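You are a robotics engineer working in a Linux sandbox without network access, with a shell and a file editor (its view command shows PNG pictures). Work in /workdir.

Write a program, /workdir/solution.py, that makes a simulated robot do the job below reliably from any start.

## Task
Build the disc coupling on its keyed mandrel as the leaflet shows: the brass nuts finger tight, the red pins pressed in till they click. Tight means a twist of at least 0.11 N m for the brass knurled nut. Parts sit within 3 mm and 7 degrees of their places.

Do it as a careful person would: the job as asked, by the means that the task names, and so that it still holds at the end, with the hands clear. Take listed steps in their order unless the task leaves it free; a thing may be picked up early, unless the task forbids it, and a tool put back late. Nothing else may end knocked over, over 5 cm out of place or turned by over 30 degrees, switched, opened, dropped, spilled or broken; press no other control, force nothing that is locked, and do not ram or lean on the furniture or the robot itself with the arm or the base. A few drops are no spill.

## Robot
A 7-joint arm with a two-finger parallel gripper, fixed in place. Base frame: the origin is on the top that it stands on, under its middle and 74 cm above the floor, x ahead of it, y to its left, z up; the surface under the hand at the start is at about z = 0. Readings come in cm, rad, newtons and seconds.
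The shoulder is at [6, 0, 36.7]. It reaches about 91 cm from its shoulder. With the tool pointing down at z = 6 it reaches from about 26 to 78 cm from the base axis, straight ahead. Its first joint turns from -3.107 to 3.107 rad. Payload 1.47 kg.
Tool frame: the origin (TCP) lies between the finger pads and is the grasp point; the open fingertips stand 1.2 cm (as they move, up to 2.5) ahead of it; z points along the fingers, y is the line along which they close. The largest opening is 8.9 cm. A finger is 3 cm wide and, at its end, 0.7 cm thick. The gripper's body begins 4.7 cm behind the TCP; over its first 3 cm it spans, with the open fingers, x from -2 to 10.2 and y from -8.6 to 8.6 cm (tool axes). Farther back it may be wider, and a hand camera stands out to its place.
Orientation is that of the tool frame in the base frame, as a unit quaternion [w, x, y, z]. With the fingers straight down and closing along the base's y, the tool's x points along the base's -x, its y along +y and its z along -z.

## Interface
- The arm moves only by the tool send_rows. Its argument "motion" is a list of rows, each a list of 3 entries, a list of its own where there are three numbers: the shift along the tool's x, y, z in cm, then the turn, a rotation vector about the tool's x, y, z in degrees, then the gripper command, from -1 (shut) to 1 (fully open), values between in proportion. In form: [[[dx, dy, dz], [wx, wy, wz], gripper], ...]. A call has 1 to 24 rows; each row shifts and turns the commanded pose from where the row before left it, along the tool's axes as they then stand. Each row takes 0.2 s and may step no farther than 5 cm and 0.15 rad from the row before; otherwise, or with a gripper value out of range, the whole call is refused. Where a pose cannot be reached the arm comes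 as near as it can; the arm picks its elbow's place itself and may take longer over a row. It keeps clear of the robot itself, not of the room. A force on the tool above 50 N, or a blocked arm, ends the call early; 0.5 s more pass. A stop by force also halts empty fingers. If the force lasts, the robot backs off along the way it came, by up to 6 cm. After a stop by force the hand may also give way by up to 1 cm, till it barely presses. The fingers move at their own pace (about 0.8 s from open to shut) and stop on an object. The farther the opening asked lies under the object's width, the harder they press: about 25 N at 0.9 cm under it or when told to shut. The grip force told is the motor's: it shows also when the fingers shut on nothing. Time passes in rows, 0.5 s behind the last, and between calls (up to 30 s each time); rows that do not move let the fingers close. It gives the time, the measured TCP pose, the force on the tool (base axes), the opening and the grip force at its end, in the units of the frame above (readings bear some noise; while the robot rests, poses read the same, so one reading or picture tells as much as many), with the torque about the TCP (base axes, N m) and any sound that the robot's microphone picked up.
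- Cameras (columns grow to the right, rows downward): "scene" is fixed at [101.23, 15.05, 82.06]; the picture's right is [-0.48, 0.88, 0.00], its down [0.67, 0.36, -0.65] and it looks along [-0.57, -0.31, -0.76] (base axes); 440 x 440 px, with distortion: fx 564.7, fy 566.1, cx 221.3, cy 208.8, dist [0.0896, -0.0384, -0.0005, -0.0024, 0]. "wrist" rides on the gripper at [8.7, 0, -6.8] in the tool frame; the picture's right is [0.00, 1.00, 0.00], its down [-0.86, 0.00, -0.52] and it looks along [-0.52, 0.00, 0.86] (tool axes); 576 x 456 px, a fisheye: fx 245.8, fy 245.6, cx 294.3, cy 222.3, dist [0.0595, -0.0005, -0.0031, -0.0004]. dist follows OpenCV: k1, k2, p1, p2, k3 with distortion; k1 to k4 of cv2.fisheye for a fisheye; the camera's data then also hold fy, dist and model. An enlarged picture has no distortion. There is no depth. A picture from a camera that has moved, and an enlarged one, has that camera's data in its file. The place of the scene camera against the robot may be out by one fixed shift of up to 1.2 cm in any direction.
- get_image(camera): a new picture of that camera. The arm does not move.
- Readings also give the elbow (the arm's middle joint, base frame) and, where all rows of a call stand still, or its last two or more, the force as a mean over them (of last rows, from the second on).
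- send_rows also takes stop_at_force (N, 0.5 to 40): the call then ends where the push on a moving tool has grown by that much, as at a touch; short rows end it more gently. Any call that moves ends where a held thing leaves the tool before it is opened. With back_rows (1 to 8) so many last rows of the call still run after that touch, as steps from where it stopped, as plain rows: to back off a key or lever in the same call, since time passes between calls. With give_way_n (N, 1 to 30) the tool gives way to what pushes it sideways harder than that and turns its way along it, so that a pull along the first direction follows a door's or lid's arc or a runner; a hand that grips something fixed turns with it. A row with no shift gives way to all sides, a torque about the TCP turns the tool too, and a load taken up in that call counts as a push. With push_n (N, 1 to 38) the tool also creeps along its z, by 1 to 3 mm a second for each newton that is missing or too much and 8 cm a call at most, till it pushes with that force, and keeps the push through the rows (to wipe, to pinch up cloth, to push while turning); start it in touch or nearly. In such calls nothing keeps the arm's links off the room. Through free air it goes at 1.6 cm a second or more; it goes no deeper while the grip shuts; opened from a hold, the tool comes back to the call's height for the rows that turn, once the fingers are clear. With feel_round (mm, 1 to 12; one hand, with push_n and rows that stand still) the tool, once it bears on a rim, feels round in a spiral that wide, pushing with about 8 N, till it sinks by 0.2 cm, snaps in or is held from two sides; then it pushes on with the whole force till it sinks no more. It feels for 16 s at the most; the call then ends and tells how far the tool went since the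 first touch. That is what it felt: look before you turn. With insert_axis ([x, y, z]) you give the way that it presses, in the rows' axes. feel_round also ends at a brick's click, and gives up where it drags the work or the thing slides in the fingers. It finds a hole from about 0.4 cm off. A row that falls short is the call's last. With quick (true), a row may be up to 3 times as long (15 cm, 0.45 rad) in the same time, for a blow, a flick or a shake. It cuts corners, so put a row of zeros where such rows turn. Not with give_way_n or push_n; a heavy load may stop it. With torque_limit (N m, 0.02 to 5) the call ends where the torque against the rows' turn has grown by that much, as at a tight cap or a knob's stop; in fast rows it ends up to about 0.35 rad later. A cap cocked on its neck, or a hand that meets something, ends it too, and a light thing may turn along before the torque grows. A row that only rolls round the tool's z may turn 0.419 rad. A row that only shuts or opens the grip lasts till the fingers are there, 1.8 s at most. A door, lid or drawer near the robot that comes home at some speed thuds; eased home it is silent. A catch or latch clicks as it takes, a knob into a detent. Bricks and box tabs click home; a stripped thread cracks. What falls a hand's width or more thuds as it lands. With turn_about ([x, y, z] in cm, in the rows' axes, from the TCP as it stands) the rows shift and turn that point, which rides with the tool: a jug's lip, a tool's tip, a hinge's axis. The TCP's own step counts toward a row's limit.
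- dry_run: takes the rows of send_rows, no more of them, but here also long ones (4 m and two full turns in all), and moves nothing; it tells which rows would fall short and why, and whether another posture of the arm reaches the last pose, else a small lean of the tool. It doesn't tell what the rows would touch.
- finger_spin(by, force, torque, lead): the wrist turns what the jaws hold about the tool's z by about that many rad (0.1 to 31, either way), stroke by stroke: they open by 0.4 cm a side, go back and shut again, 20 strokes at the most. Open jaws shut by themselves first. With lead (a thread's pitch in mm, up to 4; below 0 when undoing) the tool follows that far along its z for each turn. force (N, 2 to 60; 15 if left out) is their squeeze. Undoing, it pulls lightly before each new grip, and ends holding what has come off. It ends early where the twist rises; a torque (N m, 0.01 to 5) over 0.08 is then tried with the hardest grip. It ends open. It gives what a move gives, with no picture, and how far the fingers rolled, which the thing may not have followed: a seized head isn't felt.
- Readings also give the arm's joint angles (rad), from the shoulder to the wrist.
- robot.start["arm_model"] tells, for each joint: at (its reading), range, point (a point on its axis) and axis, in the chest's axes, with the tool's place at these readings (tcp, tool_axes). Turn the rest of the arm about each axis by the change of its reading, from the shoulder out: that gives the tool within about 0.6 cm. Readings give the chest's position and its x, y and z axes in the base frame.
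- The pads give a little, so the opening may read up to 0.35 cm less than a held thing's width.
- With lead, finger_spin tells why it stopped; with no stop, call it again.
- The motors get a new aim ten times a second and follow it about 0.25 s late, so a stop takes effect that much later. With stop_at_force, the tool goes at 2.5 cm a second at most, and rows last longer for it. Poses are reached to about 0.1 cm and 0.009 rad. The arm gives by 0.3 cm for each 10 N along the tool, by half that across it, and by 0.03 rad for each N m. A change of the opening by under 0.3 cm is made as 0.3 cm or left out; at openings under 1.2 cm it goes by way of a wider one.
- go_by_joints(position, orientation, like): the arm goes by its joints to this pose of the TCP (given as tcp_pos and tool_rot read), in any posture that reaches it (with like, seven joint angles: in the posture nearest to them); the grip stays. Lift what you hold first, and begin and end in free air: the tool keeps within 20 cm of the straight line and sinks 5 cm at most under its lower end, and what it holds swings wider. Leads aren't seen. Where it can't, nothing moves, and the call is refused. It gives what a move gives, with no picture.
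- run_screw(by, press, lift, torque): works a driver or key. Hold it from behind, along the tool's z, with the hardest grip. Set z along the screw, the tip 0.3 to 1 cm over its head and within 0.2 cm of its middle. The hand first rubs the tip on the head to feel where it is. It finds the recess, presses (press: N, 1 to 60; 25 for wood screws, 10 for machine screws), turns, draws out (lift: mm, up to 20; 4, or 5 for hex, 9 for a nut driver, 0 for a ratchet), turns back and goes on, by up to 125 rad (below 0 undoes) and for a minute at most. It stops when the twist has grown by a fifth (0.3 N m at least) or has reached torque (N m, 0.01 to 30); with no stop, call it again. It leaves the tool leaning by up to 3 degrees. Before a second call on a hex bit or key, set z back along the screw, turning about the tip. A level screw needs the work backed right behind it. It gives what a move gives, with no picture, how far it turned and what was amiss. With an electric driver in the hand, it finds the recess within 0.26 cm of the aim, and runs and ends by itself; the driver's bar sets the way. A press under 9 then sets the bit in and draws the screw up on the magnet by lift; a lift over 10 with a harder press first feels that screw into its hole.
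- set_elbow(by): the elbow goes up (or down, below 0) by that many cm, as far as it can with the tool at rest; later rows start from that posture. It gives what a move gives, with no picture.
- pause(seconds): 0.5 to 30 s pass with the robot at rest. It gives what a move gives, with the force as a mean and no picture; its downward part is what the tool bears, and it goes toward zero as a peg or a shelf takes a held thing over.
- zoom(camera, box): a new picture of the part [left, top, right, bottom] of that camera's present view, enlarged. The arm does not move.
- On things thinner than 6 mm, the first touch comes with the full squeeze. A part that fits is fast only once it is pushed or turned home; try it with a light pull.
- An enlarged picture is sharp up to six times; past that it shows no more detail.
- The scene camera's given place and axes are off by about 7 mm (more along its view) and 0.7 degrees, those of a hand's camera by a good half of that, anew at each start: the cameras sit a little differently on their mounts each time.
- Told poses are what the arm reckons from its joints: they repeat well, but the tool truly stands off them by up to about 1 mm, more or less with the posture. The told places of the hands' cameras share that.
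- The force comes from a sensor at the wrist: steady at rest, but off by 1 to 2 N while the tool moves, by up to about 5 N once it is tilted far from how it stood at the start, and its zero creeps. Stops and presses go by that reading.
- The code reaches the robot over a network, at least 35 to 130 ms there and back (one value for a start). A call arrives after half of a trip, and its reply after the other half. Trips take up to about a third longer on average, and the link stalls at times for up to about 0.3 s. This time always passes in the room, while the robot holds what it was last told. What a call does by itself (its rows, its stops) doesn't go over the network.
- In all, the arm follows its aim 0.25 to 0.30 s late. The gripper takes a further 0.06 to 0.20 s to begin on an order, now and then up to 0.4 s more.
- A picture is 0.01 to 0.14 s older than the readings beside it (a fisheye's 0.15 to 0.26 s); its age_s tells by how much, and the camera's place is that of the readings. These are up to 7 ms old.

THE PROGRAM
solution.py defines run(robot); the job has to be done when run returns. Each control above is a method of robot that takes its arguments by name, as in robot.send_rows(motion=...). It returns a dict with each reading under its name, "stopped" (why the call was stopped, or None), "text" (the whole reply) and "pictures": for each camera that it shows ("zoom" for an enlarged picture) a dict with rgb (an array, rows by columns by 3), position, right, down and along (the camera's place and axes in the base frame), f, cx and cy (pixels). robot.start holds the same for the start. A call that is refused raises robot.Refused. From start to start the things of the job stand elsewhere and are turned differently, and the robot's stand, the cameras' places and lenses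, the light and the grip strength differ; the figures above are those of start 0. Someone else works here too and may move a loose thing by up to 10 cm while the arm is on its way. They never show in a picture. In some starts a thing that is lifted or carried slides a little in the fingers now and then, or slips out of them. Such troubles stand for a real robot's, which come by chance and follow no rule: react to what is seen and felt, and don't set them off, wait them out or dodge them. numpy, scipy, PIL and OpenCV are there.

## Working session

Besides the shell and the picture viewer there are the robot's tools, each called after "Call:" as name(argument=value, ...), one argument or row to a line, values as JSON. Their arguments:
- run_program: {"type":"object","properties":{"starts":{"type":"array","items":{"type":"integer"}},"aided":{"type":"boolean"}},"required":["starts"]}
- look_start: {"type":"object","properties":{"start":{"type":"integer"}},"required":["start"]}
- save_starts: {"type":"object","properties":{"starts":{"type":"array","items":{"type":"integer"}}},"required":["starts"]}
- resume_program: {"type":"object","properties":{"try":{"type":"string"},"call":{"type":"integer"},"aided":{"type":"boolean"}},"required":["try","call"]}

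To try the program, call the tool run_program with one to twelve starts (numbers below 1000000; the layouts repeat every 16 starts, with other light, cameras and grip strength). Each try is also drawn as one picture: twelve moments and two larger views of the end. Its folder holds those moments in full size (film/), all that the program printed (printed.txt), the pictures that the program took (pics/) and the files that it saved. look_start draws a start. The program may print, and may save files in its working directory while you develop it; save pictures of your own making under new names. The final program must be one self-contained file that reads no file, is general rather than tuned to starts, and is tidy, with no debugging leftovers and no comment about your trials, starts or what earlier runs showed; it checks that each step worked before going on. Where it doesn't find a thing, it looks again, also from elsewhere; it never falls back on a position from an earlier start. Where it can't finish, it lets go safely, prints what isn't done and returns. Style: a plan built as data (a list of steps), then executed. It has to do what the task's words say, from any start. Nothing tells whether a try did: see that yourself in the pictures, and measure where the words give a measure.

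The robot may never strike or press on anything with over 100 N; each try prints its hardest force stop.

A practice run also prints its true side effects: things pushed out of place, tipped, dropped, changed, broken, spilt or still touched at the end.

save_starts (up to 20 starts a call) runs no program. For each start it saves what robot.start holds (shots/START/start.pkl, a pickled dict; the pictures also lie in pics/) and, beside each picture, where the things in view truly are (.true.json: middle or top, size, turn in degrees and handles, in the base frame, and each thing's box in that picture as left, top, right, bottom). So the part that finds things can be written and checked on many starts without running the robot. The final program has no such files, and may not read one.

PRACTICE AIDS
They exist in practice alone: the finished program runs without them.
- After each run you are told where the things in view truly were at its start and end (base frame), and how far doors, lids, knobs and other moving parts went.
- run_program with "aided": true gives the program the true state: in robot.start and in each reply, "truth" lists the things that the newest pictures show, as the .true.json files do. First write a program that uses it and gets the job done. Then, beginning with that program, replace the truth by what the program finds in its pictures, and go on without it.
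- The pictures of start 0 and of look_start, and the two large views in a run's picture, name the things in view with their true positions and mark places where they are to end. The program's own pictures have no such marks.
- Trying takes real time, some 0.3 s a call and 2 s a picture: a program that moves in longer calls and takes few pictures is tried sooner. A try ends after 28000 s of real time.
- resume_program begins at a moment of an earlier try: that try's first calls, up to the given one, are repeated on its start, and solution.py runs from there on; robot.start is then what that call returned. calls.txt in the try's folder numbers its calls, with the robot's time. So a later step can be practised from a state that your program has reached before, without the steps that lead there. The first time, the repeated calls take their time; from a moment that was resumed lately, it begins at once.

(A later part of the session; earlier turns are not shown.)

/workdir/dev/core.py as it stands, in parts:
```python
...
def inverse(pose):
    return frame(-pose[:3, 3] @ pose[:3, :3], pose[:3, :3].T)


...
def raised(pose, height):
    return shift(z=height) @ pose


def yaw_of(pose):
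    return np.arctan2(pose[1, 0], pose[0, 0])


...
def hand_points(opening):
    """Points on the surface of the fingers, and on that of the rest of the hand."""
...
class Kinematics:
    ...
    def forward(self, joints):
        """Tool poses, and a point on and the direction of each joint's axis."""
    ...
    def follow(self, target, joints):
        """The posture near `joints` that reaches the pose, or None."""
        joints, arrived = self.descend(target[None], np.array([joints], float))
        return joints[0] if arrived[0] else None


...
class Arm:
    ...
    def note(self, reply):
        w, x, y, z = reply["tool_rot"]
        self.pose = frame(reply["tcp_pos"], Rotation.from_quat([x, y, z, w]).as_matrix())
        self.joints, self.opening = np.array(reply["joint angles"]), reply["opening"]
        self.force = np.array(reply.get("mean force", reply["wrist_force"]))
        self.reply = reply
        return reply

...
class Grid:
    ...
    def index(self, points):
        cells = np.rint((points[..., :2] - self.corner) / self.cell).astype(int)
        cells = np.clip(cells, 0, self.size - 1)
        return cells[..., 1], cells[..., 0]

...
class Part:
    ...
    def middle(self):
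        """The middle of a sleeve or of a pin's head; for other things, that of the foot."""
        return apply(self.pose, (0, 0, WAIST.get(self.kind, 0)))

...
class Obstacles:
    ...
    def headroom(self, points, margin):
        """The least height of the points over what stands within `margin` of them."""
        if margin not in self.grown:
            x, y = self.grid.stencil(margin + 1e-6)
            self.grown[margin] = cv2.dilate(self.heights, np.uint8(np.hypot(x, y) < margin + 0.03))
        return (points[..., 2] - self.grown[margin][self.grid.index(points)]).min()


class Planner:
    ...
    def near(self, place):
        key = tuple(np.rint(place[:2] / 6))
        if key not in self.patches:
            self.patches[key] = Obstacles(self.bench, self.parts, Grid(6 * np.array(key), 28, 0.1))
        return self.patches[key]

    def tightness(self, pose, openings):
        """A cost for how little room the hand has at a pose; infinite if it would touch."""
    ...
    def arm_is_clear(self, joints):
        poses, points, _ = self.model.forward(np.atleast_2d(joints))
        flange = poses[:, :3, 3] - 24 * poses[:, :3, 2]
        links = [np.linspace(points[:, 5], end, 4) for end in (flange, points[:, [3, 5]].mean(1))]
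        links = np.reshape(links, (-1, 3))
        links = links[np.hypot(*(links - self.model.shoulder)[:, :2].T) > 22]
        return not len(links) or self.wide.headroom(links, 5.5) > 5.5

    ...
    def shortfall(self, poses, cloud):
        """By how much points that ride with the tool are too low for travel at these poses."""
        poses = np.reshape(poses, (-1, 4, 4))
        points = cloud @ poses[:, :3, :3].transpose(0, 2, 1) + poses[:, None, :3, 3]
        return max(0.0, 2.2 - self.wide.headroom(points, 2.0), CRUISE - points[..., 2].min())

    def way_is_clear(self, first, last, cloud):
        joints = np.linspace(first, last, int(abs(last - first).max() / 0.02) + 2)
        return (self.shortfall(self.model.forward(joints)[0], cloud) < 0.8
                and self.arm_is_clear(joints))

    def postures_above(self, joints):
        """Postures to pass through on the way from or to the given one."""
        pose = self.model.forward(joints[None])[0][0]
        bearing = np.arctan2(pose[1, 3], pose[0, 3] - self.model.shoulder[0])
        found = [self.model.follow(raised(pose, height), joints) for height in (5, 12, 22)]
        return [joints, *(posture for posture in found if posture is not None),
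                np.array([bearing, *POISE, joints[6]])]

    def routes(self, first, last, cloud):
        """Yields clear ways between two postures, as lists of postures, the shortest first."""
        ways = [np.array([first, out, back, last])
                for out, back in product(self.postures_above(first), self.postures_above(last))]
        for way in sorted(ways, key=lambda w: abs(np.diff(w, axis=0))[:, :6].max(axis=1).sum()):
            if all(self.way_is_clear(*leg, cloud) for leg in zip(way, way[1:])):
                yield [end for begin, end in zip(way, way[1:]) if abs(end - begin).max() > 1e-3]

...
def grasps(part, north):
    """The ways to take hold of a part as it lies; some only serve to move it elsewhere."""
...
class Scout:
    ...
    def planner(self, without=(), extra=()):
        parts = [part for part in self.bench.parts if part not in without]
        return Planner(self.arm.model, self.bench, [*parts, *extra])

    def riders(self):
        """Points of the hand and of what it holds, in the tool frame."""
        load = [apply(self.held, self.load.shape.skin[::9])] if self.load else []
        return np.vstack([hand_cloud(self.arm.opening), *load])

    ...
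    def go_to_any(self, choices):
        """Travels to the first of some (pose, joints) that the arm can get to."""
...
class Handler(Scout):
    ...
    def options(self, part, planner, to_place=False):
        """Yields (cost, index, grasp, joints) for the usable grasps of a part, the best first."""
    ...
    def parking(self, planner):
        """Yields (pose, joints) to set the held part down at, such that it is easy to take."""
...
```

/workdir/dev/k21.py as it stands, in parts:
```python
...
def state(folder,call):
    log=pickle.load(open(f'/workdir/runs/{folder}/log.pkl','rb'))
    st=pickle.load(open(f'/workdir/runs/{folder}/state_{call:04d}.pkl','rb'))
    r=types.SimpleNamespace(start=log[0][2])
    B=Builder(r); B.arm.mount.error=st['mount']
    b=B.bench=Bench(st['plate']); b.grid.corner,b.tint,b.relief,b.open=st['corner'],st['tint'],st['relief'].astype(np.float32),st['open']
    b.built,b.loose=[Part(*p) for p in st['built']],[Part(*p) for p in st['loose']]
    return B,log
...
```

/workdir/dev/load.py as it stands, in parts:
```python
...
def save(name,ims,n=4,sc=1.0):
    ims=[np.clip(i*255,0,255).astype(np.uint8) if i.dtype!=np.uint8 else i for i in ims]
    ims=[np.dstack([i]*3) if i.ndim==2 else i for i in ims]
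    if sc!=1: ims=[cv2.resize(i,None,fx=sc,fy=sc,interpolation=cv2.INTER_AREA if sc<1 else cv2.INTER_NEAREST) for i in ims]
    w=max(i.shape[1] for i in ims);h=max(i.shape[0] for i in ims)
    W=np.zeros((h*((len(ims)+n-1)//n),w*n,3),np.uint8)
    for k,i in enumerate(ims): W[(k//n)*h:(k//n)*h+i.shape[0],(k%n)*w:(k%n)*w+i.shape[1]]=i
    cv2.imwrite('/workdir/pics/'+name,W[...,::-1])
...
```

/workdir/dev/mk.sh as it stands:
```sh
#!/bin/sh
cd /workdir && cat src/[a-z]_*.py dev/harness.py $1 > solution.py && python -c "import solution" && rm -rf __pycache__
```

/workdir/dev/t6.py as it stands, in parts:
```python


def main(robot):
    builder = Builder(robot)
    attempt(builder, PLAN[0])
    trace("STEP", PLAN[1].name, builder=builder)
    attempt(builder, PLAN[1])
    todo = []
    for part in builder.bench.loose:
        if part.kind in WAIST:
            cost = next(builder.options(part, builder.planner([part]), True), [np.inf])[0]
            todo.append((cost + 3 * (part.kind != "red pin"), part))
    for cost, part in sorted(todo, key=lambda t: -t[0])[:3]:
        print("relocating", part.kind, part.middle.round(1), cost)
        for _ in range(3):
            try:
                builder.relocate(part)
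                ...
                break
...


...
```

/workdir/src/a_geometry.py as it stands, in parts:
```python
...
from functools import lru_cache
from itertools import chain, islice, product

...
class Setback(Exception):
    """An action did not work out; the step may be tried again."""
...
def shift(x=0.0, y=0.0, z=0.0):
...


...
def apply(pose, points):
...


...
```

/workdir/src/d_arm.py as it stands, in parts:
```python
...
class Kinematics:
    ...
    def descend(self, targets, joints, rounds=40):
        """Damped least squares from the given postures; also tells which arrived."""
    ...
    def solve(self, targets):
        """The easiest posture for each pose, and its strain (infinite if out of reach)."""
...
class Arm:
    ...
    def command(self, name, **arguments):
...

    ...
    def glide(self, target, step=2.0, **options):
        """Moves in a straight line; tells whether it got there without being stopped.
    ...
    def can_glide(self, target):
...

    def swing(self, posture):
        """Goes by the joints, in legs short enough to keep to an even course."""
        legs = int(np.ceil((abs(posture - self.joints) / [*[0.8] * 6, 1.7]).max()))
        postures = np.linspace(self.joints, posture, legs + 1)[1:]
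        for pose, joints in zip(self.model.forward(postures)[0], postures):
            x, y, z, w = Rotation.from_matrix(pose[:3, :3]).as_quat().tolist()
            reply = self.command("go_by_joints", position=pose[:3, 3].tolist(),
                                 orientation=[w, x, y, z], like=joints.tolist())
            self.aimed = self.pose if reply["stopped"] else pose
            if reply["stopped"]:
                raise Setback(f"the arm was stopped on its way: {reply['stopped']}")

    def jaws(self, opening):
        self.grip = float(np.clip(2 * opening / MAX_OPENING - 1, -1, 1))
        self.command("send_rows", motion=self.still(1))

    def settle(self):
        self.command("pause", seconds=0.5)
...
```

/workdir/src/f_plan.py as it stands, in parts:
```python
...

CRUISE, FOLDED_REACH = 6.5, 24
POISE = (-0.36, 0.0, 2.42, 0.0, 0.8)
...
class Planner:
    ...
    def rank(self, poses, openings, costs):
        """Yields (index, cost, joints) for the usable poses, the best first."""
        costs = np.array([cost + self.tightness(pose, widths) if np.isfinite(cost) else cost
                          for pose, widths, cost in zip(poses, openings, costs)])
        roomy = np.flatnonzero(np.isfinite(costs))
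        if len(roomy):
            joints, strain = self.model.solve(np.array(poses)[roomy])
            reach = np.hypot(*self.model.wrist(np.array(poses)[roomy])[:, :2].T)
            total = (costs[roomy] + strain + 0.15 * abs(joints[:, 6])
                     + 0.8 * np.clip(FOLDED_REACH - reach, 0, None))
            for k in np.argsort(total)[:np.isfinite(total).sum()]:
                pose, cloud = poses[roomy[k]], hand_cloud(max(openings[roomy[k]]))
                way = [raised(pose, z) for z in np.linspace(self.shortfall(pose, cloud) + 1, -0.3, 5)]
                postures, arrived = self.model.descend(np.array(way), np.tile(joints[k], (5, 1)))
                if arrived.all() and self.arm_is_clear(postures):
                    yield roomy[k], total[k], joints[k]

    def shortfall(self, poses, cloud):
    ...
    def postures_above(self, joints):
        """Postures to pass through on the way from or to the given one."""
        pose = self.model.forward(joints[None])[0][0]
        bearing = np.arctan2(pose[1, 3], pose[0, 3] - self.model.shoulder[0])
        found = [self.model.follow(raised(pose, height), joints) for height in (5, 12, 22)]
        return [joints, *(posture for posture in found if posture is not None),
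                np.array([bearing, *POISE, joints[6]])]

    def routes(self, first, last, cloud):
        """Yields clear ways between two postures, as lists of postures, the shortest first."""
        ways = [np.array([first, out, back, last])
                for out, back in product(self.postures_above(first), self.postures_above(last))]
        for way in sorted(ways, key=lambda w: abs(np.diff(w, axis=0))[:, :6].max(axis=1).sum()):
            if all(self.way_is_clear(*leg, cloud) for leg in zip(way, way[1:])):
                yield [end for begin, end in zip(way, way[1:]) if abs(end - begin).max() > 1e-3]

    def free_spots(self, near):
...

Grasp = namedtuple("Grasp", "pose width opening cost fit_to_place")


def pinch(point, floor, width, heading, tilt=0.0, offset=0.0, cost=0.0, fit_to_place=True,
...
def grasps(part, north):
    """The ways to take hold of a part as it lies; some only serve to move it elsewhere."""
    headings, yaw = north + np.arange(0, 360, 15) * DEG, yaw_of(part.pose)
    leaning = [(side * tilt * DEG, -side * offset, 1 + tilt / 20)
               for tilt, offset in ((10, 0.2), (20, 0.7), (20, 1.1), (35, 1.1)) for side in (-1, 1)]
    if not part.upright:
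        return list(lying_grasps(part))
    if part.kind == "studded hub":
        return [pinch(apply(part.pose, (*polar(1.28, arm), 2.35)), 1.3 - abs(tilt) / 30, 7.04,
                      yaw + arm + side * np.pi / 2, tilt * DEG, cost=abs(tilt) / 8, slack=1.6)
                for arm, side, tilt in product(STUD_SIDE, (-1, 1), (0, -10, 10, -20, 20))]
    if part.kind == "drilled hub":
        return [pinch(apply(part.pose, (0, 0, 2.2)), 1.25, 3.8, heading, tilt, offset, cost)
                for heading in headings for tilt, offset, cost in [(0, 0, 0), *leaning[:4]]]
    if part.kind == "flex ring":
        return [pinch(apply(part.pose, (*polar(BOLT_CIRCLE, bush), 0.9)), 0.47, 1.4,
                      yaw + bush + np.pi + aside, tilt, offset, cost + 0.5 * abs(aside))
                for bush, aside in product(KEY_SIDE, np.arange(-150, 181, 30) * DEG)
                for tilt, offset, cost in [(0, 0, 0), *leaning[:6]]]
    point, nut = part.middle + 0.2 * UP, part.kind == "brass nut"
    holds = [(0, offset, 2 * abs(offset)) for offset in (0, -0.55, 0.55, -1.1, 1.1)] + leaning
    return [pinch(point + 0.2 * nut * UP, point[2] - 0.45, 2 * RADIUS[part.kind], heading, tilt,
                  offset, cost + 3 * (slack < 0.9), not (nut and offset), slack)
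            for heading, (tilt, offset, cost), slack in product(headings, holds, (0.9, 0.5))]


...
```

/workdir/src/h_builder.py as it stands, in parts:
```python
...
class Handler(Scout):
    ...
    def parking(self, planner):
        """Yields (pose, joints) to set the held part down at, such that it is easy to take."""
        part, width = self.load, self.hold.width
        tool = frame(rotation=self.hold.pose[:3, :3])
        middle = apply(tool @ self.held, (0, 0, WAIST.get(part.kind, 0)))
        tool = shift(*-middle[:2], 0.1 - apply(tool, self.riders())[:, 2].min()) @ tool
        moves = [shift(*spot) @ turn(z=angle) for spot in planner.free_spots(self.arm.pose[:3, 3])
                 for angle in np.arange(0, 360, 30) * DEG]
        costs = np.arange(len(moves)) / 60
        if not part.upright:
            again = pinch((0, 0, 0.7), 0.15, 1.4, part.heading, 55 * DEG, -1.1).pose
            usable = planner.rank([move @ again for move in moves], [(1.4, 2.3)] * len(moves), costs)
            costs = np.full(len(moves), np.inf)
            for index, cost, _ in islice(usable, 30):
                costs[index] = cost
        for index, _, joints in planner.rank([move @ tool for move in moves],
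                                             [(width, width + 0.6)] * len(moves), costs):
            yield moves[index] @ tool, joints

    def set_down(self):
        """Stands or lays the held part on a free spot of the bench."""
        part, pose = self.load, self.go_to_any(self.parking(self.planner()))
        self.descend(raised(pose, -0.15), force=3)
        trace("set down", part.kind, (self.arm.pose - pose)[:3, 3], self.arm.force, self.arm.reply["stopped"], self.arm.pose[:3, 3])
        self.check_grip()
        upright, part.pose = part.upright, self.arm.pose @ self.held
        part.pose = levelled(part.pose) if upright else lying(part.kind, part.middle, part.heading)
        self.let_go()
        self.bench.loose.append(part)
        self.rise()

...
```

```bash
cd /workdir/dev; cat > k23.py <<'EOF'
from k21 import *
np.set_printoptions(precision=2,suppress=True,linewidth=200)
B,log=state('014_start11',56)
part=min(B.bench.loose,key=lambda p:np.linalg.norm(p.middle-[12.69,-15.68,.5]))
opts=list(islice(B.options(part,B.planner([part])),12))
for c,i,h,j in opts: print(round(c,2),h.width,h.opening,h.pose[:3,2],h.pose[:3,0],j)
B.arm.note(log[108][2]); 
h=min((o[2] for o in opts),key=lambda h:np.linalg.norm(h.pose[:3,:3]-B.arm.pose[:3,:3]))
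B.load,B.hold,B.held=part,h,inverse(h.pose)@part.pose; B.bench.loose.remove(part)
B.arm.note(log[111][2]); print(B.arm.joints)
P=B.planner(); L=list(islice(B.parking(P),5)); print(len(L))
cloud=B.riders()
print('short',P.shortfall(B.arm.pose,cloud),P.shortfall(B.arm.model.forward(B.arm.joints[None])[0],cloud),P.arm_is_clear(B.arm.joints))
for pose,j in L:
    last=B.arm.model.follow(raised(pose,P.shortfall(pose,cloud)),j)
    print(pose[:3,3],last,len(list(P.routes(B.arm.joints,last,cloud))))
for p in P.postures_above(B.arm.joints): print(p,P.way_is_clear(B.arm.joints,p,cloud))
EOF
python k23.py
```

```text
5.75 1.4 2.3 [ 0.    0.34 -0.94] [0.   0.94 0.34] [-0.75  0.3  -0.33  2.9   0.79  0.37  2.85]
6.02 1.4 2.3 [ 0.    0.17 -0.98] [-0.   -0.98 -0.17] [-1.31  0.29  0.31  3.01  0.87  0.01 -0.31]
8.75 1.4 1.9 [ 0.    0.34 -0.94] [0.   0.94 0.34] [-0.75  0.3  -0.33  2.9   0.79  0.37  2.85]
9.02 1.4 1.9 [ 0.    0.17 -0.98] [-0.   -0.98 -0.17] [-1.31  0.29  0.31  3.01  0.87  0.01 -0.31]
[ 0.79  0.94 -1.9   2.9   0.92  1.34  2.69]
5
short 0.0 0.0 True
[43.82 -4.23  3.2 ] [-0.18  0.25 -0.04  2.81 -0.31 -0.28  0.1 ] 0
[49.82 -5.83  3.2 ] [-0.32  0.35  0.1   2.6  -0.29 -0.16  0.06] 0
[44.01 -4.34  3.2 ] [-0.26  0.35  0.04  2.34  0.37  0.73 -2.63] 0
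[44.22  1.77  3.2 ] [ 0.17  0.25 -0.11  2.81 -0.03 -0.27  0.09] 0
[43.94 -4.36  3.2 ] [-0.29  0.29  0.06  2.46  0.63  0.57 -2.37] 0
[ 0.79  0.94 -1.9   2.9   0.92  1.34  2.69] True
[ 0.72  1.25 -2.01  2.83  0.88  1.69  2.58] True
[ 0.53  1.49 -2.18  2.68  0.75  2.01  2.4 ] True
[ 0.35  1.44 -2.39  2.43  0.53  2.2   2.28] True
[-1.17 -0.36  0.    2.42  0.    0.8   2.69] False
```

View /workdir/runs/014_start11/film.png

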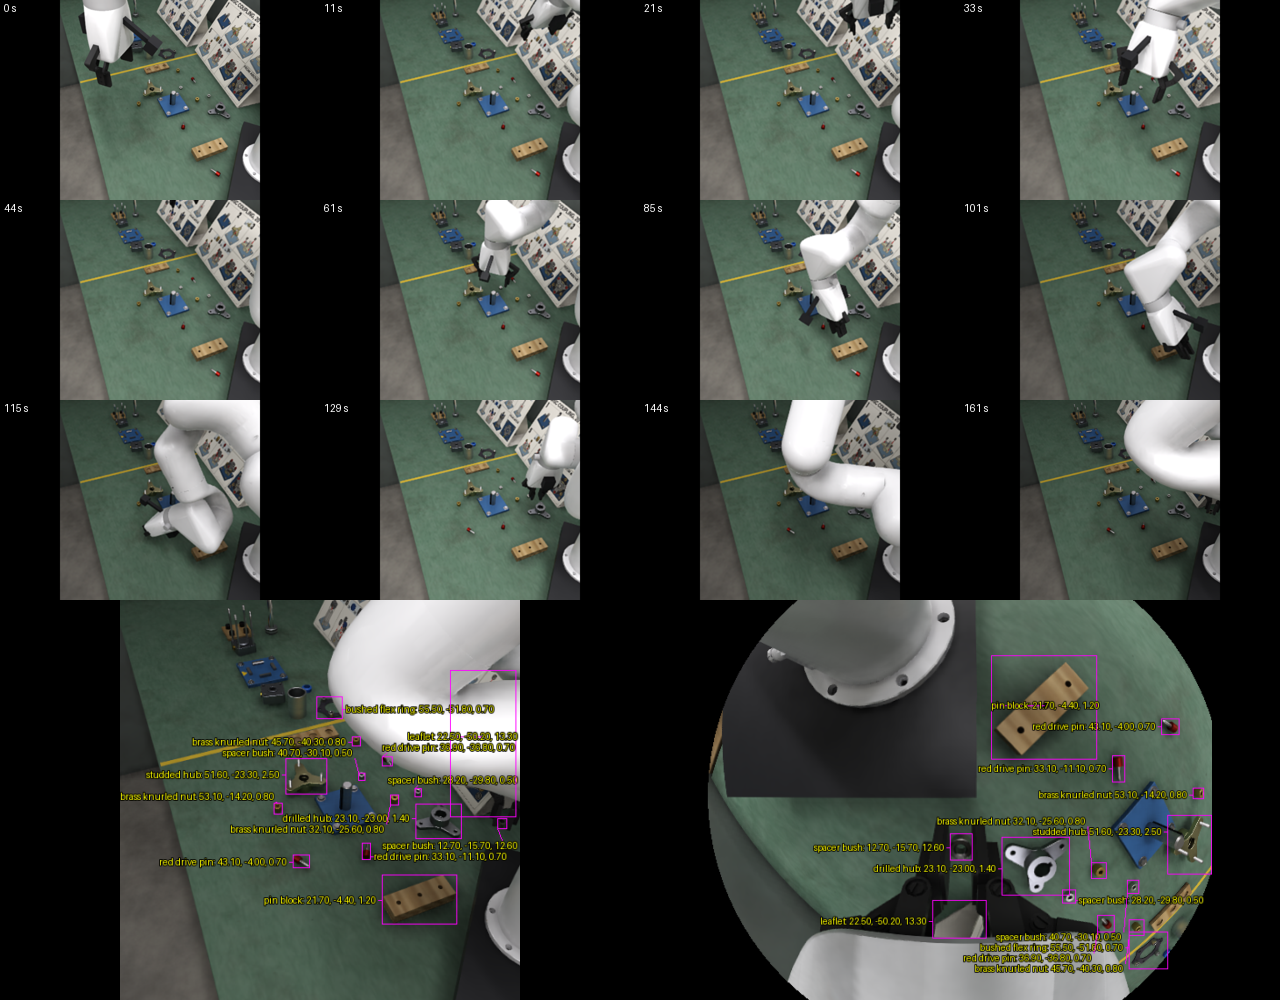

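```bash
cd /workdir; python - <<'EOF'
import re
def sub(path, old, new):
    s=open(path).read(); assert s.count(old)==1,(path,old,s.count(old)); open(path,'w').write(s.replace(old,new))
sub('src/d_arm.py','''        legs = int(np.ceil((abs(posture - self.joints) / [*[0.8] * 6, 1.7]).max()))
        postures = np.linspace(self.joints, posture, legs + 1)[1:]
        for pose, joints in zip(self.model.forward(postures)[0], postures):
            x, y, z, w = Rotation.from_matrix(pose[:3, :3]).as_quat().tolist()
            reply = self.command("go_by_joints", position=pose[:3, 3].tolist(),
                                 orientation=[w, x, y, z], like=joints.tolist())
            self.aimed = self.pose if reply["stopped"] else pose
            if reply["stopped"]:
                raise Setback(f"the arm was stopped on its way: {reply['stopped']}")
''','''        legs = int(np.ceil((abs(posture - self.joints) / [*[0.8] * 6, 1.7]).max()))
        for joints in np.linspace(self.joints, posture, legs + 1)[1:]:
            course = self.model.forward(np.linspace(self.joints, joints, 3)[1:])[0]
            x, y, z, w = Rotation.from_matrix(course[-1, :3, :3]).as_quat().tolist()
            try:
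                self.command("go_by_joints", position=course[-1, :3, 3].tolist(),
                             orientation=[w, x, y, z], like=joints.tolist())
                self.aimed = self.pose if self.reply["stopped"] else course[-1]
            except Refusal:
                for pose in course:
                    if not (self.can_glide(pose) and self.glide(pose)):
                        raise
            if self.reply["stopped"]:
                raise Setback(f"the arm was stopped on its way: {self.reply['stopped']}")
''')
sub('src/f_plan.py','''                way = [raised(pose, z) for z in np.linspace(self.shortfall(pose, cloud) + 1, -0.3, 5)]
                postures, arrived = self.model.descend(np.array(way), np.tile(joints[k], (5, 1)))
                if arrived.all() and self.arm_is_clear(postures):
                    yield roomy[k], total[k], joints[k]
''','''                heights = np.linspace(self.shortfall(pose, cloud) + 1, -0.3, 5)
                postures, arrived = self.model.descend(np.array([raised(pose, z) for z in heights]),
                                                       np.tile(joints[k], (5, 1)))
                if arrived.all() and self.arm_is_clear(postures):
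                    if abs(postures[:, 2]).max() < ELBOW_ASIDE:
                        yield roomy[k], total[k], joints[k]
                    else:
                        awkward.append((roomy[k], total[k] + 2, joints[k]))
            yield from awkward
''')
sub('src/f_plan.py','''        roomy = np.flatnonzero(np.isfinite(costs))
''','''        roomy, awkward = np.flatnonzero(np.isfinite(costs)), []
''')
sub('src/f_plan.py','CRUISE, FOLDED_REACH = 6.5, 24','CRUISE, FOLDED_REACH, ELBOW_ASIDE = 6.5, 24, 1.3')
sub('src/f_plan.py','''        return [joints, *(posture for posture in found if posture is not None),
''','''        return [*(posture for posture in found if posture is not None),
''')
sub('src/f_plan.py','''        ways = [np.array([first, out, back, last])
                for out, back in product(self.postures_above(first), self.postures_above(last))]
        for way in sorted(ways, key=lambda w: abs(np.diff(w, axis=0))[:, :6].max(axis=1).sum()):
            if all(self.way_is_clear(*leg, cloud) for leg in zip(way, way[1:])):
                yield [end for begin, end in zip(way, way[1:]) if abs(end - begin).max() > 1e-3]
''','''        stops = np.array([first, last, *self.postures_above(first), *self.postures_above(last)])
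        lengths = abs(stops[:, None, :6] - stops[:, :6]).max(axis=2) + 0.05
        is_clear = lru_cache(lambda begin, end: self.way_is_clear(stops[begin], stops[end], cloud))
        ways = [[0, *via, 1] for count in range(4)
                for via in permutations(range(2, len(stops)), count)]
        for way in sorted(ways, key=lambda way: lengths[way[:-1], way[1:]].sum()):
            if all(map(is_clear, way, way[1:])):
                yield stops[way[1:]]
''')
sub('src/a_geometry.py','chain, islice, product','chain, islice, permutations, product')
sub('src/h_builder.py','''        tool = shift(*-middle[:2], 0.1 - apply(tool, self.riders())[:, 2].min()) @ tool
''','''        fingers = [hand_points(round(opening, 1))[0] for opening in (width, width + 0.6)]
        lowest = apply(tool, np.vstack([self.riders(), *fingers]))[:, 2].min()
        tool = shift(*-middle[:2], 0.1 - lowest) @ tool
''')
sub('src/h_builder.py','''        """Stands or lays the held part on a free spot of the bench."""
        part, pose = self.load, self.go_to_any(self.parking(self.planner()))
''','''        """Stands or lays the held part on a free spot of the bench, or else where it was."""
        part, back = self.load, (self.hold.pose, self.arm.model.solve([self.hold.pose])[0][0])
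        pose = self.go_to_any([*islice(self.parking(self.planner()), 4), back])
''')
EOF
cd dev; python k23.py; python k21.py | tail -1
```

```text
6.02 1.4 2.3 [ 0.    0.17 -0.98] [-0.   -0.98 -0.17] [-1.31  0.29  0.31  3.01  0.87  0.01 -0.31]
9.02 1.4 1.9 [ 0.    0.17 -0.98] [-0.   -0.98 -0.17] [-1.31  0.29  0.31  3.01  0.87  0.01 -0.31]
7.75 1.4 2.3 [ 0.    0.34 -0.94] [0.   0.94 0.34] [-0.75  0.3  -0.33  2.9   0.79  0.37  2.85]
10.75 1.4 1.9 [ 0.    0.34 -0.94] [0.   0.94 0.34] [-0.75  0.3  -0.33  2.9   0.79  0.37  2.85]
[ 0.79  0.94 -1.9   2.9   0.92  1.34  2.69]
5
short 0.0 0.0 True
[43.82 -4.23  3.2 ] [-0.18  0.25 -0.04  2.81 -0.31 -0.28  0.1 ] 0
[49.82 -5.83  3.2 ] [-0.32  0.35  0.1   2.6  -0.29 -0.16  0.06] 0
[44.01 -4.34  3.2 ] [-0.26  0.35  0.04  2.34  0.37  0.73 -2.63] 0
[44.22  1.77  3.2 ] [ 0.17  0.25 -0.11  2.81 -0.03 -0.27  0.09] 0
[43.94 -4.36  3.2 ] [-0.29  0.29  0.06  2.46  0.63  0.57 -2.37] 0
[ 0.72  1.25 -2.01  2.83  0.88  1.69  2.58] True
[ 0.53  1.49 -2.18  2.68  0.75  2.01  2.4 ] True
[ 0.35  1.44 -2.39  2.43  0.53  2.2   2.28] True
[-1.17 -0.36  0.    2.42  0.    0.8   2.69] False
21
```

```bash
cd /workdir/dev; cat >> k23.py <<'EOF'
S=P.postures_above(B.arm.joints)
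for a in S[:3]:
  for b in [S[3],*P.postures_above(last)]:
    J=np.linspace(a,b,60); po=B.arm.model.forward(J)[0]
    sh=[P.shortfall(p,cloud) for p in po]; k=int(np.argmax(sh))
    print(b,round(max(sh),1),po[k][:3,3],P.arm_is_clear(J))
EOF
python k23.py | tail -15
```

```text
[-1.17 -0.36  0.    2.42  0.    0.8   2.69] 8.7 [ 11.48 -13.7   11.53] False
[-0.3   0.13  0.05  2.48  0.53  0.69 -2.26] 8.2 [17.2  -8.74  6.28] True
[-0.3  -0.04  0.03  2.44  0.44  0.89 -2.15] 4.9 [15.23 -8.23  9.84] True
[-0.33 -0.21  0.03  2.3   0.37  1.18 -2.04] 1.9 [15.7  -8.43 12.95] True
[-0.11 -0.36  0.    2.42  0.    0.8  -2.37] 2.9 [15.38 -9.22 11.84] True
[-1.17 -0.36  0.    2.42  0.    0.8   2.69] 10.9 [ 12.93 -20.99  13.61] False
[-0.3   0.13  0.05  2.48  0.53  0.69 -2.26] 8.0 [ 17.   -10.12   6.73] False
[-0.3  -0.04  0.03  2.44  0.44  0.89 -2.15] 5.4 [  9.75 -12.16  15.07] False
[-0.33 -0.21  0.03  2.3   0.37  1.18 -2.04] 4.1 [ 11.76 -12.03  17.62] False
[-0.11 -0.36  0.    2.42  0.    0.8  -2.37] 1.8 [  8.6  -12.68  18.27] True
[-1.17 -0.36  0.    2.42  0.    0.8   2.69] 11.9 [  8.2  -23.24  15.65] False
[-0.3   0.13  0.05  2.48  0.53  0.69 -2.26] 16.8 [ 11.07 -17.58  13.27] False
[-0.3  -0.04  0.03  2.44  0.44  0.89 -2.15] 9.2 [ 12.8  -16.22  15.56] False
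[-0.33 -0.21  0.03  2.3   0.37  1.18 -2.04] 4.8 [ 14.82 -16.12  19.25] False
[-0.11 -0.36  0.    2.42  0.    0.8  -2.37] 11.3 [ 10.46 -17.87  19.64] True
```

```bash
cd /workdir; cat > dev/ed.py <<'EOF'
def sub(path, old, new):
    path='/workdir/src/'+path if '/' not in path else path
    s=open(path).read(); assert s.count(old)==1,(path,old,s.count(old)); open(path,'w').write(s.replace(old,new))
EOF
cd dev; python - <<'EOF'
from ed import sub
sub('f_plan.py','''                if arrived.all() and self.arm_is_clear(postures):
                    if abs(postures[:, 2]).max() < ELBOW_ASIDE:
                        yield roomy[k], total[k], joints[k]
                    else:
                        awkward.append((roomy[k], total[k] + 2, joints[k]))
            yield from awkward
''','''                if all(arrived & (abs(postures[:, 2]) < ELBOW_ASIDE)) and self.arm_is_clear(postures):
                    yield roomy[k], total[k], joints[k]
''')
sub('f_plan.py','roomy, awkward = np.flatnonzero(np.isfinite(costs)), []','roomy = np.flatnonzero(np.isfinite(costs))')
EOF
time python mock.py 11 14 6 0 2>&1 | cut -c1-400; cd ..; sh dev/mk.sh dev/t6.py
```

```text
fit spacer bush 3: the arm cannot get there
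fit spacer bush 3: the arm cannot get there
fit spacer bush 3: the arm cannot get there
fit spacer bush 3: the arm cannot get there
fit spacer bush 3: the arm cannot get there
Not done: fit spacer bush 3, fit the flex ring, start brass nut 1, tighten brass nut 1, start brass nut 2, tighten brass nut 2, start brass nut 3, tighten brass nut 3, fit the drilled hub, insert red pin 1, press red pin 1, insert red pin 2, press red pin 2, insert red pin 3, press red pin 3
11 28s calls 114 stu0:0.9 spa0:2.1 spa1:2.0 relocate spacer bush SHORT [ 12.6 -15.8   7.1] [ 0.    0.17 -0.98] [-2.99 -0.11  2.04  3.06  0.86  0.26 -0.25] [[-2.99 -0.01  1.88  3.1   0.42  0.22  0.04]] SHORT [ 12.6 -15.8   7.1] [ 0.    0.17 -0.98] [-2.99 -0.11  2.04  3.06  0.86  0.26 -0.25] [[-2.99 -0.01  1.88  3.1   0.42  0.22  0.04]] SHORT [ 12.6 -15.8   7.1] [ 0.    0.17 -0.98] [-2.99 -0.11  2.0
14 33s calls 403 relocate red pin relocate red pin relocate red pin stu0:0.9 spa0:2.2 spa1:2.0 spa2:2.2 fle0:0.2 bra0:0.2 bra1:0.0 bra2:0.2 dri0:0.1 red0:1.0 red2:1.4 red1:1.9
6 35s calls 411 stu0:1.1 spa0:2.1 spa2:2.1 spa1:2.8 fle0:0.3 bra0:0.2 bra2:0.2 bra1:0.1 dri0:1.6 red0:1.2 relocate red pin red2:1.6 red1:1.4 relocate red pin red2:1.0
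0 34s calls 426 stu0:1.0 spa0:2.1 spa1:2.3 spa2:5.2 fle0:0.2 bra0:0.1 bra1:1.8 relocate brass nut bra2:0.0 dri0:0.4 relocate red pin red0:1.8 relocate red pin red2:1.6 relocate red pin red1:1.4
real	1m7.633s
user	2m9.413s
sys	0m1.050s
```

```bash
cd /workdir/dev; cat > k24.py <<'EOF'
from k21 import *
np.set_printoptions(precision=2,suppress=True,linewidth=200)
B,log=state('014_start11',56)
part=min(B.bench.loose,key=lambda p:np.linalg.norm(p.middle-[12.69,-15.68,.5]))
P=B.planner([part]); O=P.near(part.middle); K=B.arm.model
for g in grasps(part,yaw_of(B.bench.mandrel.pose)):
    if g.opening<2 or g.pose[1,2]<.15 or abs(g.pose[1,0])<.7: continue
    f,r=(apply(g.pose,c) for c in hand_points(2.3))
    j,s=K.solve([g.pose,raised(g.pose,11)])
    k=np.argmin(r[:,2]-cv2.dilate(O.heights,np.ones((13,13)))[O.grid.index(r)])
    print(g.pose[:3,2],g.pose[:3,0],round(g.cost,1),P.tightness(g.pose,(1.4,2.3)),round(O.headroom(f,.2),2),round(O.headroom(r,.6),2),r[k],j[0],j[1],s)
save('relief.png',[np.clip(B.bench.relief[::-1]/12,0,1)],1,2)
print(B.bench.grid.corner)
EOF
python k24.py
```

```text
[ 0.09  0.15 -0.98] [0.49 0.85 0.17] 1.5 inf -9.24 -5.61 [ 10.3  -13.12   4.39] [ 0.08  0.51 -0.92  2.93  1.68  0.57  2.74] [ 0.81  1.73 -1.71  3.05  1.42  1.91  2.99] [1.95 3.87]
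[ 0.17  0.3  -0.94] [0.47 0.81 0.34] 2.0 inf -8.92 -5.28 [ 10.2  -13.29   4.72] [-0.17  0.5  -0.89  2.88  1.39  0.69  2.78] [-1.41 -0.44  0.01  3.06  0.31  0.82 -2.69] [1.81 0.89]
[ 0.17  0.3  -0.94] [0.47 0.81 0.34] 2.0 inf -9.11 -5.61 [  9.96 -13.71   4.39] [-0.14  0.5  -0.91  2.88  1.41  0.7   2.78] [-1.4  -0.46  0.01  3.07  0.32  0.82 -2.68] [1.85 0.92]
[ 0.29  0.5  -0.82] [0.41 0.71 0.57] 2.8 inf -8.5 -3.9 [  6.49 -13.51   6.1 ] [-1.96  0.4   0.4   2.8   0.3   0.52 -2.9 ] [-1.56 -0.15  0.02  2.86  0.37  1.   -2.88] [1.13 0.89]
[ 0.04  0.17 -0.98] [0.26 0.95 0.17] 1.5 inf 0.23 -5.61 [  9.72 -13.82   4.39] [-0.15  0.41 -0.71  2.92  1.56  0.41  2.57] [-2.07 -0.94  1.12  3.07  1.04  1.15  2.99] [1.54 3.15]
[ 0.09  0.33 -0.94] [0.24 0.91 0.34] 2.0 inf -8.82 -1.46 [  8.04 -13.31   8.54] [-0.32  0.41 -0.73  2.87  1.19  0.56  2.73] [-1.35 -0.39  0.01  3.02  0.23  0.84 -2.83] [1.41 1.14]
[ 0.09  0.33 -0.94] [0.24 0.91 0.34] 2.0 inf -8.92 -5.28 [  9.78 -13.61   4.72] [-0.28  0.42 -0.75  2.88  1.22  0.57  2.72] [-1.34 -0.41  0.01  3.03  0.23  0.84 -2.82] [1.43 1.16]
[ 0.15  0.55 -0.82] [0.21 0.79 0.57] 2.8 inf -8.34 -0.01 [ 12.47 -32.3   18.99] [-1.87  0.42  0.38  2.76  0.1   0.57 -2.88] [-1.46 -0.11  0.02  2.81  0.26  1.03 -2.95] [0.96 0.91]
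[ 0.    0.17 -0.98] [0.   0.98 0.17] 1.5 inf 0.23 -1.9 [  7.59 -13.74   8.1 ] [-0.86  0.3  -0.04  2.95  1.28  0.13  2.53] [-1.79 -0.69  0.8   3.1   0.73  0.89  2.99] [0.86 2.81]
[ 0.    0.34 -0.94] [0.   0.94 0.34] 2.0 2.0 0.23 1.9 [ 11.09 -10.92  11.9 ] [-0.75  0.3  -0.33  2.9   0.79  0.37  2.85] [-1.28 -0.36  0.01  2.99  0.14  0.85 -2.95] [1.32 1.41]
[ 0.    0.34 -0.94] [0.   0.94 0.34] 2.0 inf -8.82 1.9 [ 11.09 -10.5   11.9 ] [-0.73  0.3  -0.32  2.91  0.81  0.37  2.84] [-1.28 -0.38  0.01  3.01  0.14  0.85 -2.95] [1.32 1.44]
[ 0.    0.57 -0.82] [0.   0.82 0.57] 2.8 inf -8.02 1.49 [ 12.23 -31.79  18.99] [-1.74  0.42  0.35  2.72 -0.05  0.62 -2.9 ] [-0.94 -0.08 -0.41  2.78  0.12  1.04 -2.99] [0.98 1.34]
[-0.04  0.17 -0.98] [-0.25  0.95  0.17] 1.5 inf 0.23 -1.9 [ 12.63 -13.68   8.1 ] [-1.19  0.27  0.18  3.04  0.6   0.01  2.84] [-0.65 -0.67 -0.78  3.1  -0.61  0.84 -2.62] [1.51 1.87]
[-0.09  0.33 -0.94] [-0.24  0.91  0.34] 2.0 inf -8.82 1.9 [  9.91 -11.5   11.9 ] [-0.7   0.3  -0.33  2.91  0.6   0.34  2.81] [-1.01 -0.36 -0.23  2.98 -0.06  0.86 -2.99] [1.2 1.7]
[-0.09  0.33 -0.94] [-0.24  0.91  0.34] 2.0 inf -8.92 1.9 [  9.8  -11.09  11.9 ] [-0.69  0.3  -0.33  2.92  0.62  0.34  2.81] [-1.02 -0.37 -0.22  2.99 -0.06  0.86 -2.99] [1.21 1.72]
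[-0.15  0.55 -0.82] [-0.21  0.79  0.57] 2.8 inf -8.18 -1.51 [ 12.02 -32.53  18.99] [-1.76  0.45  0.43  2.7  -0.3   0.67 -2.85] [-0.16 -0.13 -1.09  2.76 -0.07  1.06 -2.99] [0.98 2.01]
[-0.09  0.15 -0.98] [-0.49  0.85  0.17] 1.5 inf -9.24 -1.9 [ 14.25 -13.6    4.39] [-1.06  0.26 -0.01  3.06  0.21 -0.01  2.91] [-1.69 -0.66  0.78  3.1   0.61  0.84  2.64] [1.5  1.86]
[-0.17  0.3  -0.94] [-0.47  0.81  0.34] 2.0 inf -8.92 1.9 [ 14.15 -13.58   8.54] [-1.64  0.3   0.33  2.91 -0.58  0.34 -2.81] [-1.36 -0.36  0.26  2.98  0.08  0.86  2.99] [1.19 1.73]
[-0.17  0.3  -0.94] [-0.47  0.81  0.34] 2.0 inf -9.11 -5.28 [ 14.14 -13.4    4.72] [-1.65  0.3   0.33  2.92 -0.6   0.33 -2.81] [-1.35 -0.37  0.25  2.99  0.08  0.86  2.99] [1.21 1.76]
[-0.29  0.5  -0.82] [-0.41  0.71  0.57] 2.8 inf -8.5 2.91 [ 12.35 -13.49  12.91] [-0.57  0.45 -0.44  2.7   0.32  0.68  2.84] [-2.21 -0.13  1.12  2.75  0.08  1.06  2.99] [0.98 2.04]
[ 0.09  0.15 -0.98] [-0.49 -0.85 -0.17] 1.5 inf -9.24 -5.61 [ 11.12 -13.59   4.39] [-1.16  0.3   0.18  2.92  1.56  0.1  -0.45] [-2.05 -0.93  1.06  3.1   1.05  1.12  0.08] [1.02 2.28]
[ 0.17  0.3  -0.94] [-0.47 -0.81 -0.34] 2.0 inf -8.92 -5.28 [ 11.02 -13.77   4.72] [-1.3   0.27  0.09  2.93  0.99  0.29 -0.11] [-1.39 -0.44 -0.01  3.06  0.3   0.82  0.46] [0.78 0.87]
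[ 0.17  0.3  -0.94] [-0.47 -0.81 -0.34] 2.0 inf -9.11 -5.61 [  9.96 -13.71   4.39] [-1.28  0.27  0.09  2.94  1.02  0.29 -0.12] [-1.38 -0.45 -0.01  3.07  0.3   0.82  0.47] [0.8  0.91]
[ 0.29  0.5  -0.82] [-0.41 -0.71 -0.57] 2.8 inf -8.5 -3.9 [  6.49 -13.51   6.1 ] [-1.49  0.37  0.03  2.78  0.63  0.6   0.  ] [-1.53 -0.15 -0.01  2.86  0.37  1.    0.27] [0.22 0.31]
[ 0.04  0.17 -0.98] [-0.26 -0.95 -0.17] 1.5 inf 0.23 -5.61 [  9.72 -13.82   4.39] [-1.2   0.3   0.24  2.95  1.32  0.07 -0.46] [-1.9  -0.76  0.9   3.1   0.86  0.96 -0.01] [1.08 2.05]
[ 0.09  0.33 -0.94] [-0.24 -0.91 -0.34] 2.0 inf -8.82 2.54 [ 11.35 -13.72  12.54] [-1.27  0.27  0.07  2.93  0.7   0.29 -0.07] [-1.33 -0.39 -0.01  3.02  0.21  0.83  0.32] [0.68 0.74]
[ 0.09  0.33 -0.94] [-0.24 -0.91 -0.34] 2.0 inf -8.92 -5.28 [  9.78 -13.61   4.72] [-1.26  0.27  0.08  2.94  0.73  0.28 -0.09] [-1.32 -0.41 -0.01  3.03  0.22  0.84  0.33] [0.72 0.78]
[ 0.15  0.55 -0.82] [-0.21 -0.79 -0.57] 2.8 inf -8.34 -0.01 [ 12.47 -32.3   18.99] [-1.4   0.39  0.02  2.74  0.43  0.62  0.02] [-1.43 -0.11 -0.01  2.81  0.26  1.03  0.19] [0.14 0.12]
[ 0.    0.17 -0.98] [-0.   -0.98 -0.17] 1.5 0.7 0.23 1.82 [ 13.59 -13.38  11.82] [-1.31  0.29  0.31  3.01  0.87  0.01 -0.31] [-1.77 -0.67  0.77  3.1   0.7   0.88 -0.13] [1.21 1.88]
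[ 0.    0.34 -0.94] [-0.   -0.94 -0.34] 2.0 inf 0.23 -1.27 [ 14.28 -29.57   8.73] [-1.23  0.27  0.04  2.93  0.43  0.29 -0.04] [-1.28 -0.36  0.01  2.99  0.14  0.85  0.19] [0.58 0.63]
[ 0.    0.34 -0.94] [-0.   -0.94 -0.34] 2.0 inf -8.82 2.54 [ 14.28 -29.14   8.73] [-1.22  0.27  0.05  2.94  0.45  0.28 -0.06] [-1.28 -0.38  0.01  3.01  0.14  0.85  0.19] [0.62 0.67]
[ 0.    0.57 -0.82] [-0.   -0.82 -0.57] 2.8 inf -8.02 -9.47 [ 14.28 -30.8    5.03] [-1.3   0.39  0.    2.72  0.26  0.64  0.01] [-1.34 -0.08  0.01  2.77  0.16  1.05  0.12] [0.08 0.06]
[-0.04  0.17 -0.98] [ 0.25 -0.95 -0.17] 1.5 2.0 0.23 1.82 [ 14.03 -13.75  11.68] [-1.26  0.26  0.1   3.06  0.12 -0.01  0.02] [-1.7  -0.64  0.72  3.1   0.61  0.84 -0.29] [0.93 1.81]
[-0.09  0.33 -0.94] [ 0.24 -0.91 -0.34] 2.0 inf -8.82 -1.27 [ 14.73 -29.51   8.73] [-1.18  0.27  0.01  2.93  0.16  0.29 -0.02] [-1.21 -0.35  0.    2.98  0.05  0.86  0.07] [0.46 0.56]
[-0.09  0.33 -0.94] [ 0.24 -0.91 -0.34] 2.0 inf -8.92 1.13 [ 16.79 -27.91   7.13] [-1.18  0.27  0.01  2.95  0.17  0.28 -0.03] [-1.21 -0.36  0.    2.99  0.05  0.86  0.07] [0.51 0.6 ]
[-0.15  0.55 -0.82] [ 0.21 -0.79 -0.57] 2.8 inf -8.18 -7.97 [ 15.05 -30.7    5.03] [-1.22  0.4   0.01  2.7   0.08  0.65  0.01] [-1.23 -0.06  0.    2.75  0.06  1.06  0.04] [0.03 0.02]
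[-0.09  0.15 -0.98] [ 0.49 -0.85 -0.17] 1.5 inf -9.24 -2.02 [ 14.25 -13.6    4.39] [-1.09  0.26 -0.08  3.06 -0.09 -0.01 -0.03] [-0.64 -0.64 -0.72  3.1  -0.6   0.84  0.3 ] [0.9 1.8]
[-0.17  0.3  -0.94] [ 0.47 -0.81 -0.34] 2.0 inf -8.92 2.54 [ 13.47 -13.44  12.54] [-1.16  0.27 -0.01  2.93 -0.14  0.29  0.02] [-1.13 -0.35 -0.    2.98 -0.04  0.86 -0.06] [0.45 0.56]
[-0.17  0.3  -0.94] [ 0.47 -0.81 -0.34] 2.0 inf -9.11 -5.28 [ 14.14 -13.4    4.72] [-1.16  0.27 -0.01  2.95 -0.14  0.28  0.02] [-1.13 -0.36 -0.    2.99 -0.04  0.86 -0.06] [0.49 0.6 ]
[-0.29  0.5  -0.82] [ 0.41 -0.71 -0.57] 2.8 inf -8.5 2.25 [ 18.61 -29.16   4.34] [-1.12  0.4  -0.01  2.7  -0.07  0.65 -0.01] [-1.11 -0.06 -0.    2.75 -0.05  1.06 -0.03] [0.03 0.02]
[-25.66 -85.43]
```

View /workdir/pics/relief.png

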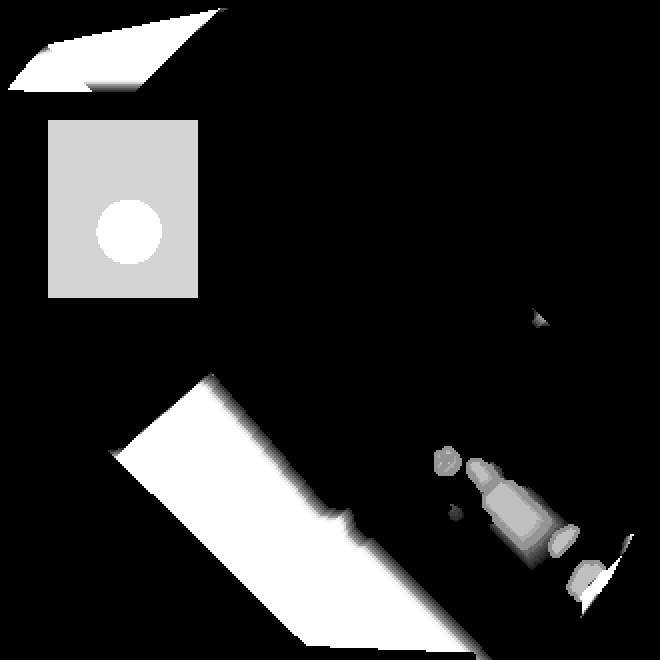

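```bash
cd /workdir/dev; python - <<'EOF'
from ed import sub
sub('f_plan.py','''               for tilt, offset in ((10, 0.2), (20, 0.7), (20, 1.1), (35, 1.1)) for side in (-1, 1)]''','''               for tilt, offset in LEANS for side in (-1, 1)]''')
sub('f_plan.py','''Grasp = namedtuple("Grasp", "pose width opening cost fit_to_place")
''','''Grasp = namedtuple("Grasp", "pose width opening cost fit_to_place")
LEANS = [(10, 0.2), (15, 0.5), (20, 0.7), (20, 1.1), (35, 1.1)]
''')
sub('f_plan.py','*leaning[:6]]]','*leaning[:8]]]')
sub('f_plan.py','*leaning[:4]]]','*leaning[:6]]]')
EOF
python k23.py 2>&1| head -8;  time python mock.py 11 2>&1 | cut -c1-400; cd ..; sh dev/mk.sh dev/t6.py
```

```text
4.52 1.4 2.3 [ 0.    0.26 -0.97] [-0.   -0.97 -0.26] [-1.2   0.26  0.1   2.98  0.61  0.16 -0.14]
6.02 1.4 2.3 [ 0.    0.17 -0.98] [-0.   -0.98 -0.17] [-1.31  0.29  0.31  3.01  0.87  0.01 -0.31]
7.52 1.4 1.9 [ 0.    0.26 -0.97] [-0.   -0.97 -0.26] [-1.2   0.26  0.1   2.98  0.61  0.16 -0.14]
9.02 1.4 1.9 [ 0.    0.17 -0.98] [-0.   -0.98 -0.17] [-1.31  0.29  0.31  3.01  0.87  0.01 -0.31]
[ 0.79  0.94 -1.9   2.9   0.92  1.34  2.69]
5
short 0.0 0.0 True
[44.14 -4.23  3.05] [-0.1   0.31 -0.    2.41 -0.03  0.6  -0.08] 14
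11 31s calls 395 stu0:0.9 spa0:2.1 spa1:2.0 relocate spacer bush spa2:2.1 fle0:1.0 bra0:0.2 bra1:0.0 bra2:0.2 dri0:0.3 red0:3.3 red2:4.3 relocate red pin red1:2.8
real	0m32.180s
user	0m32.196s
sys	0m0.179s
```

```bash
cd /workdir; sh dev/mk.sh
```

```text
(no output)
```

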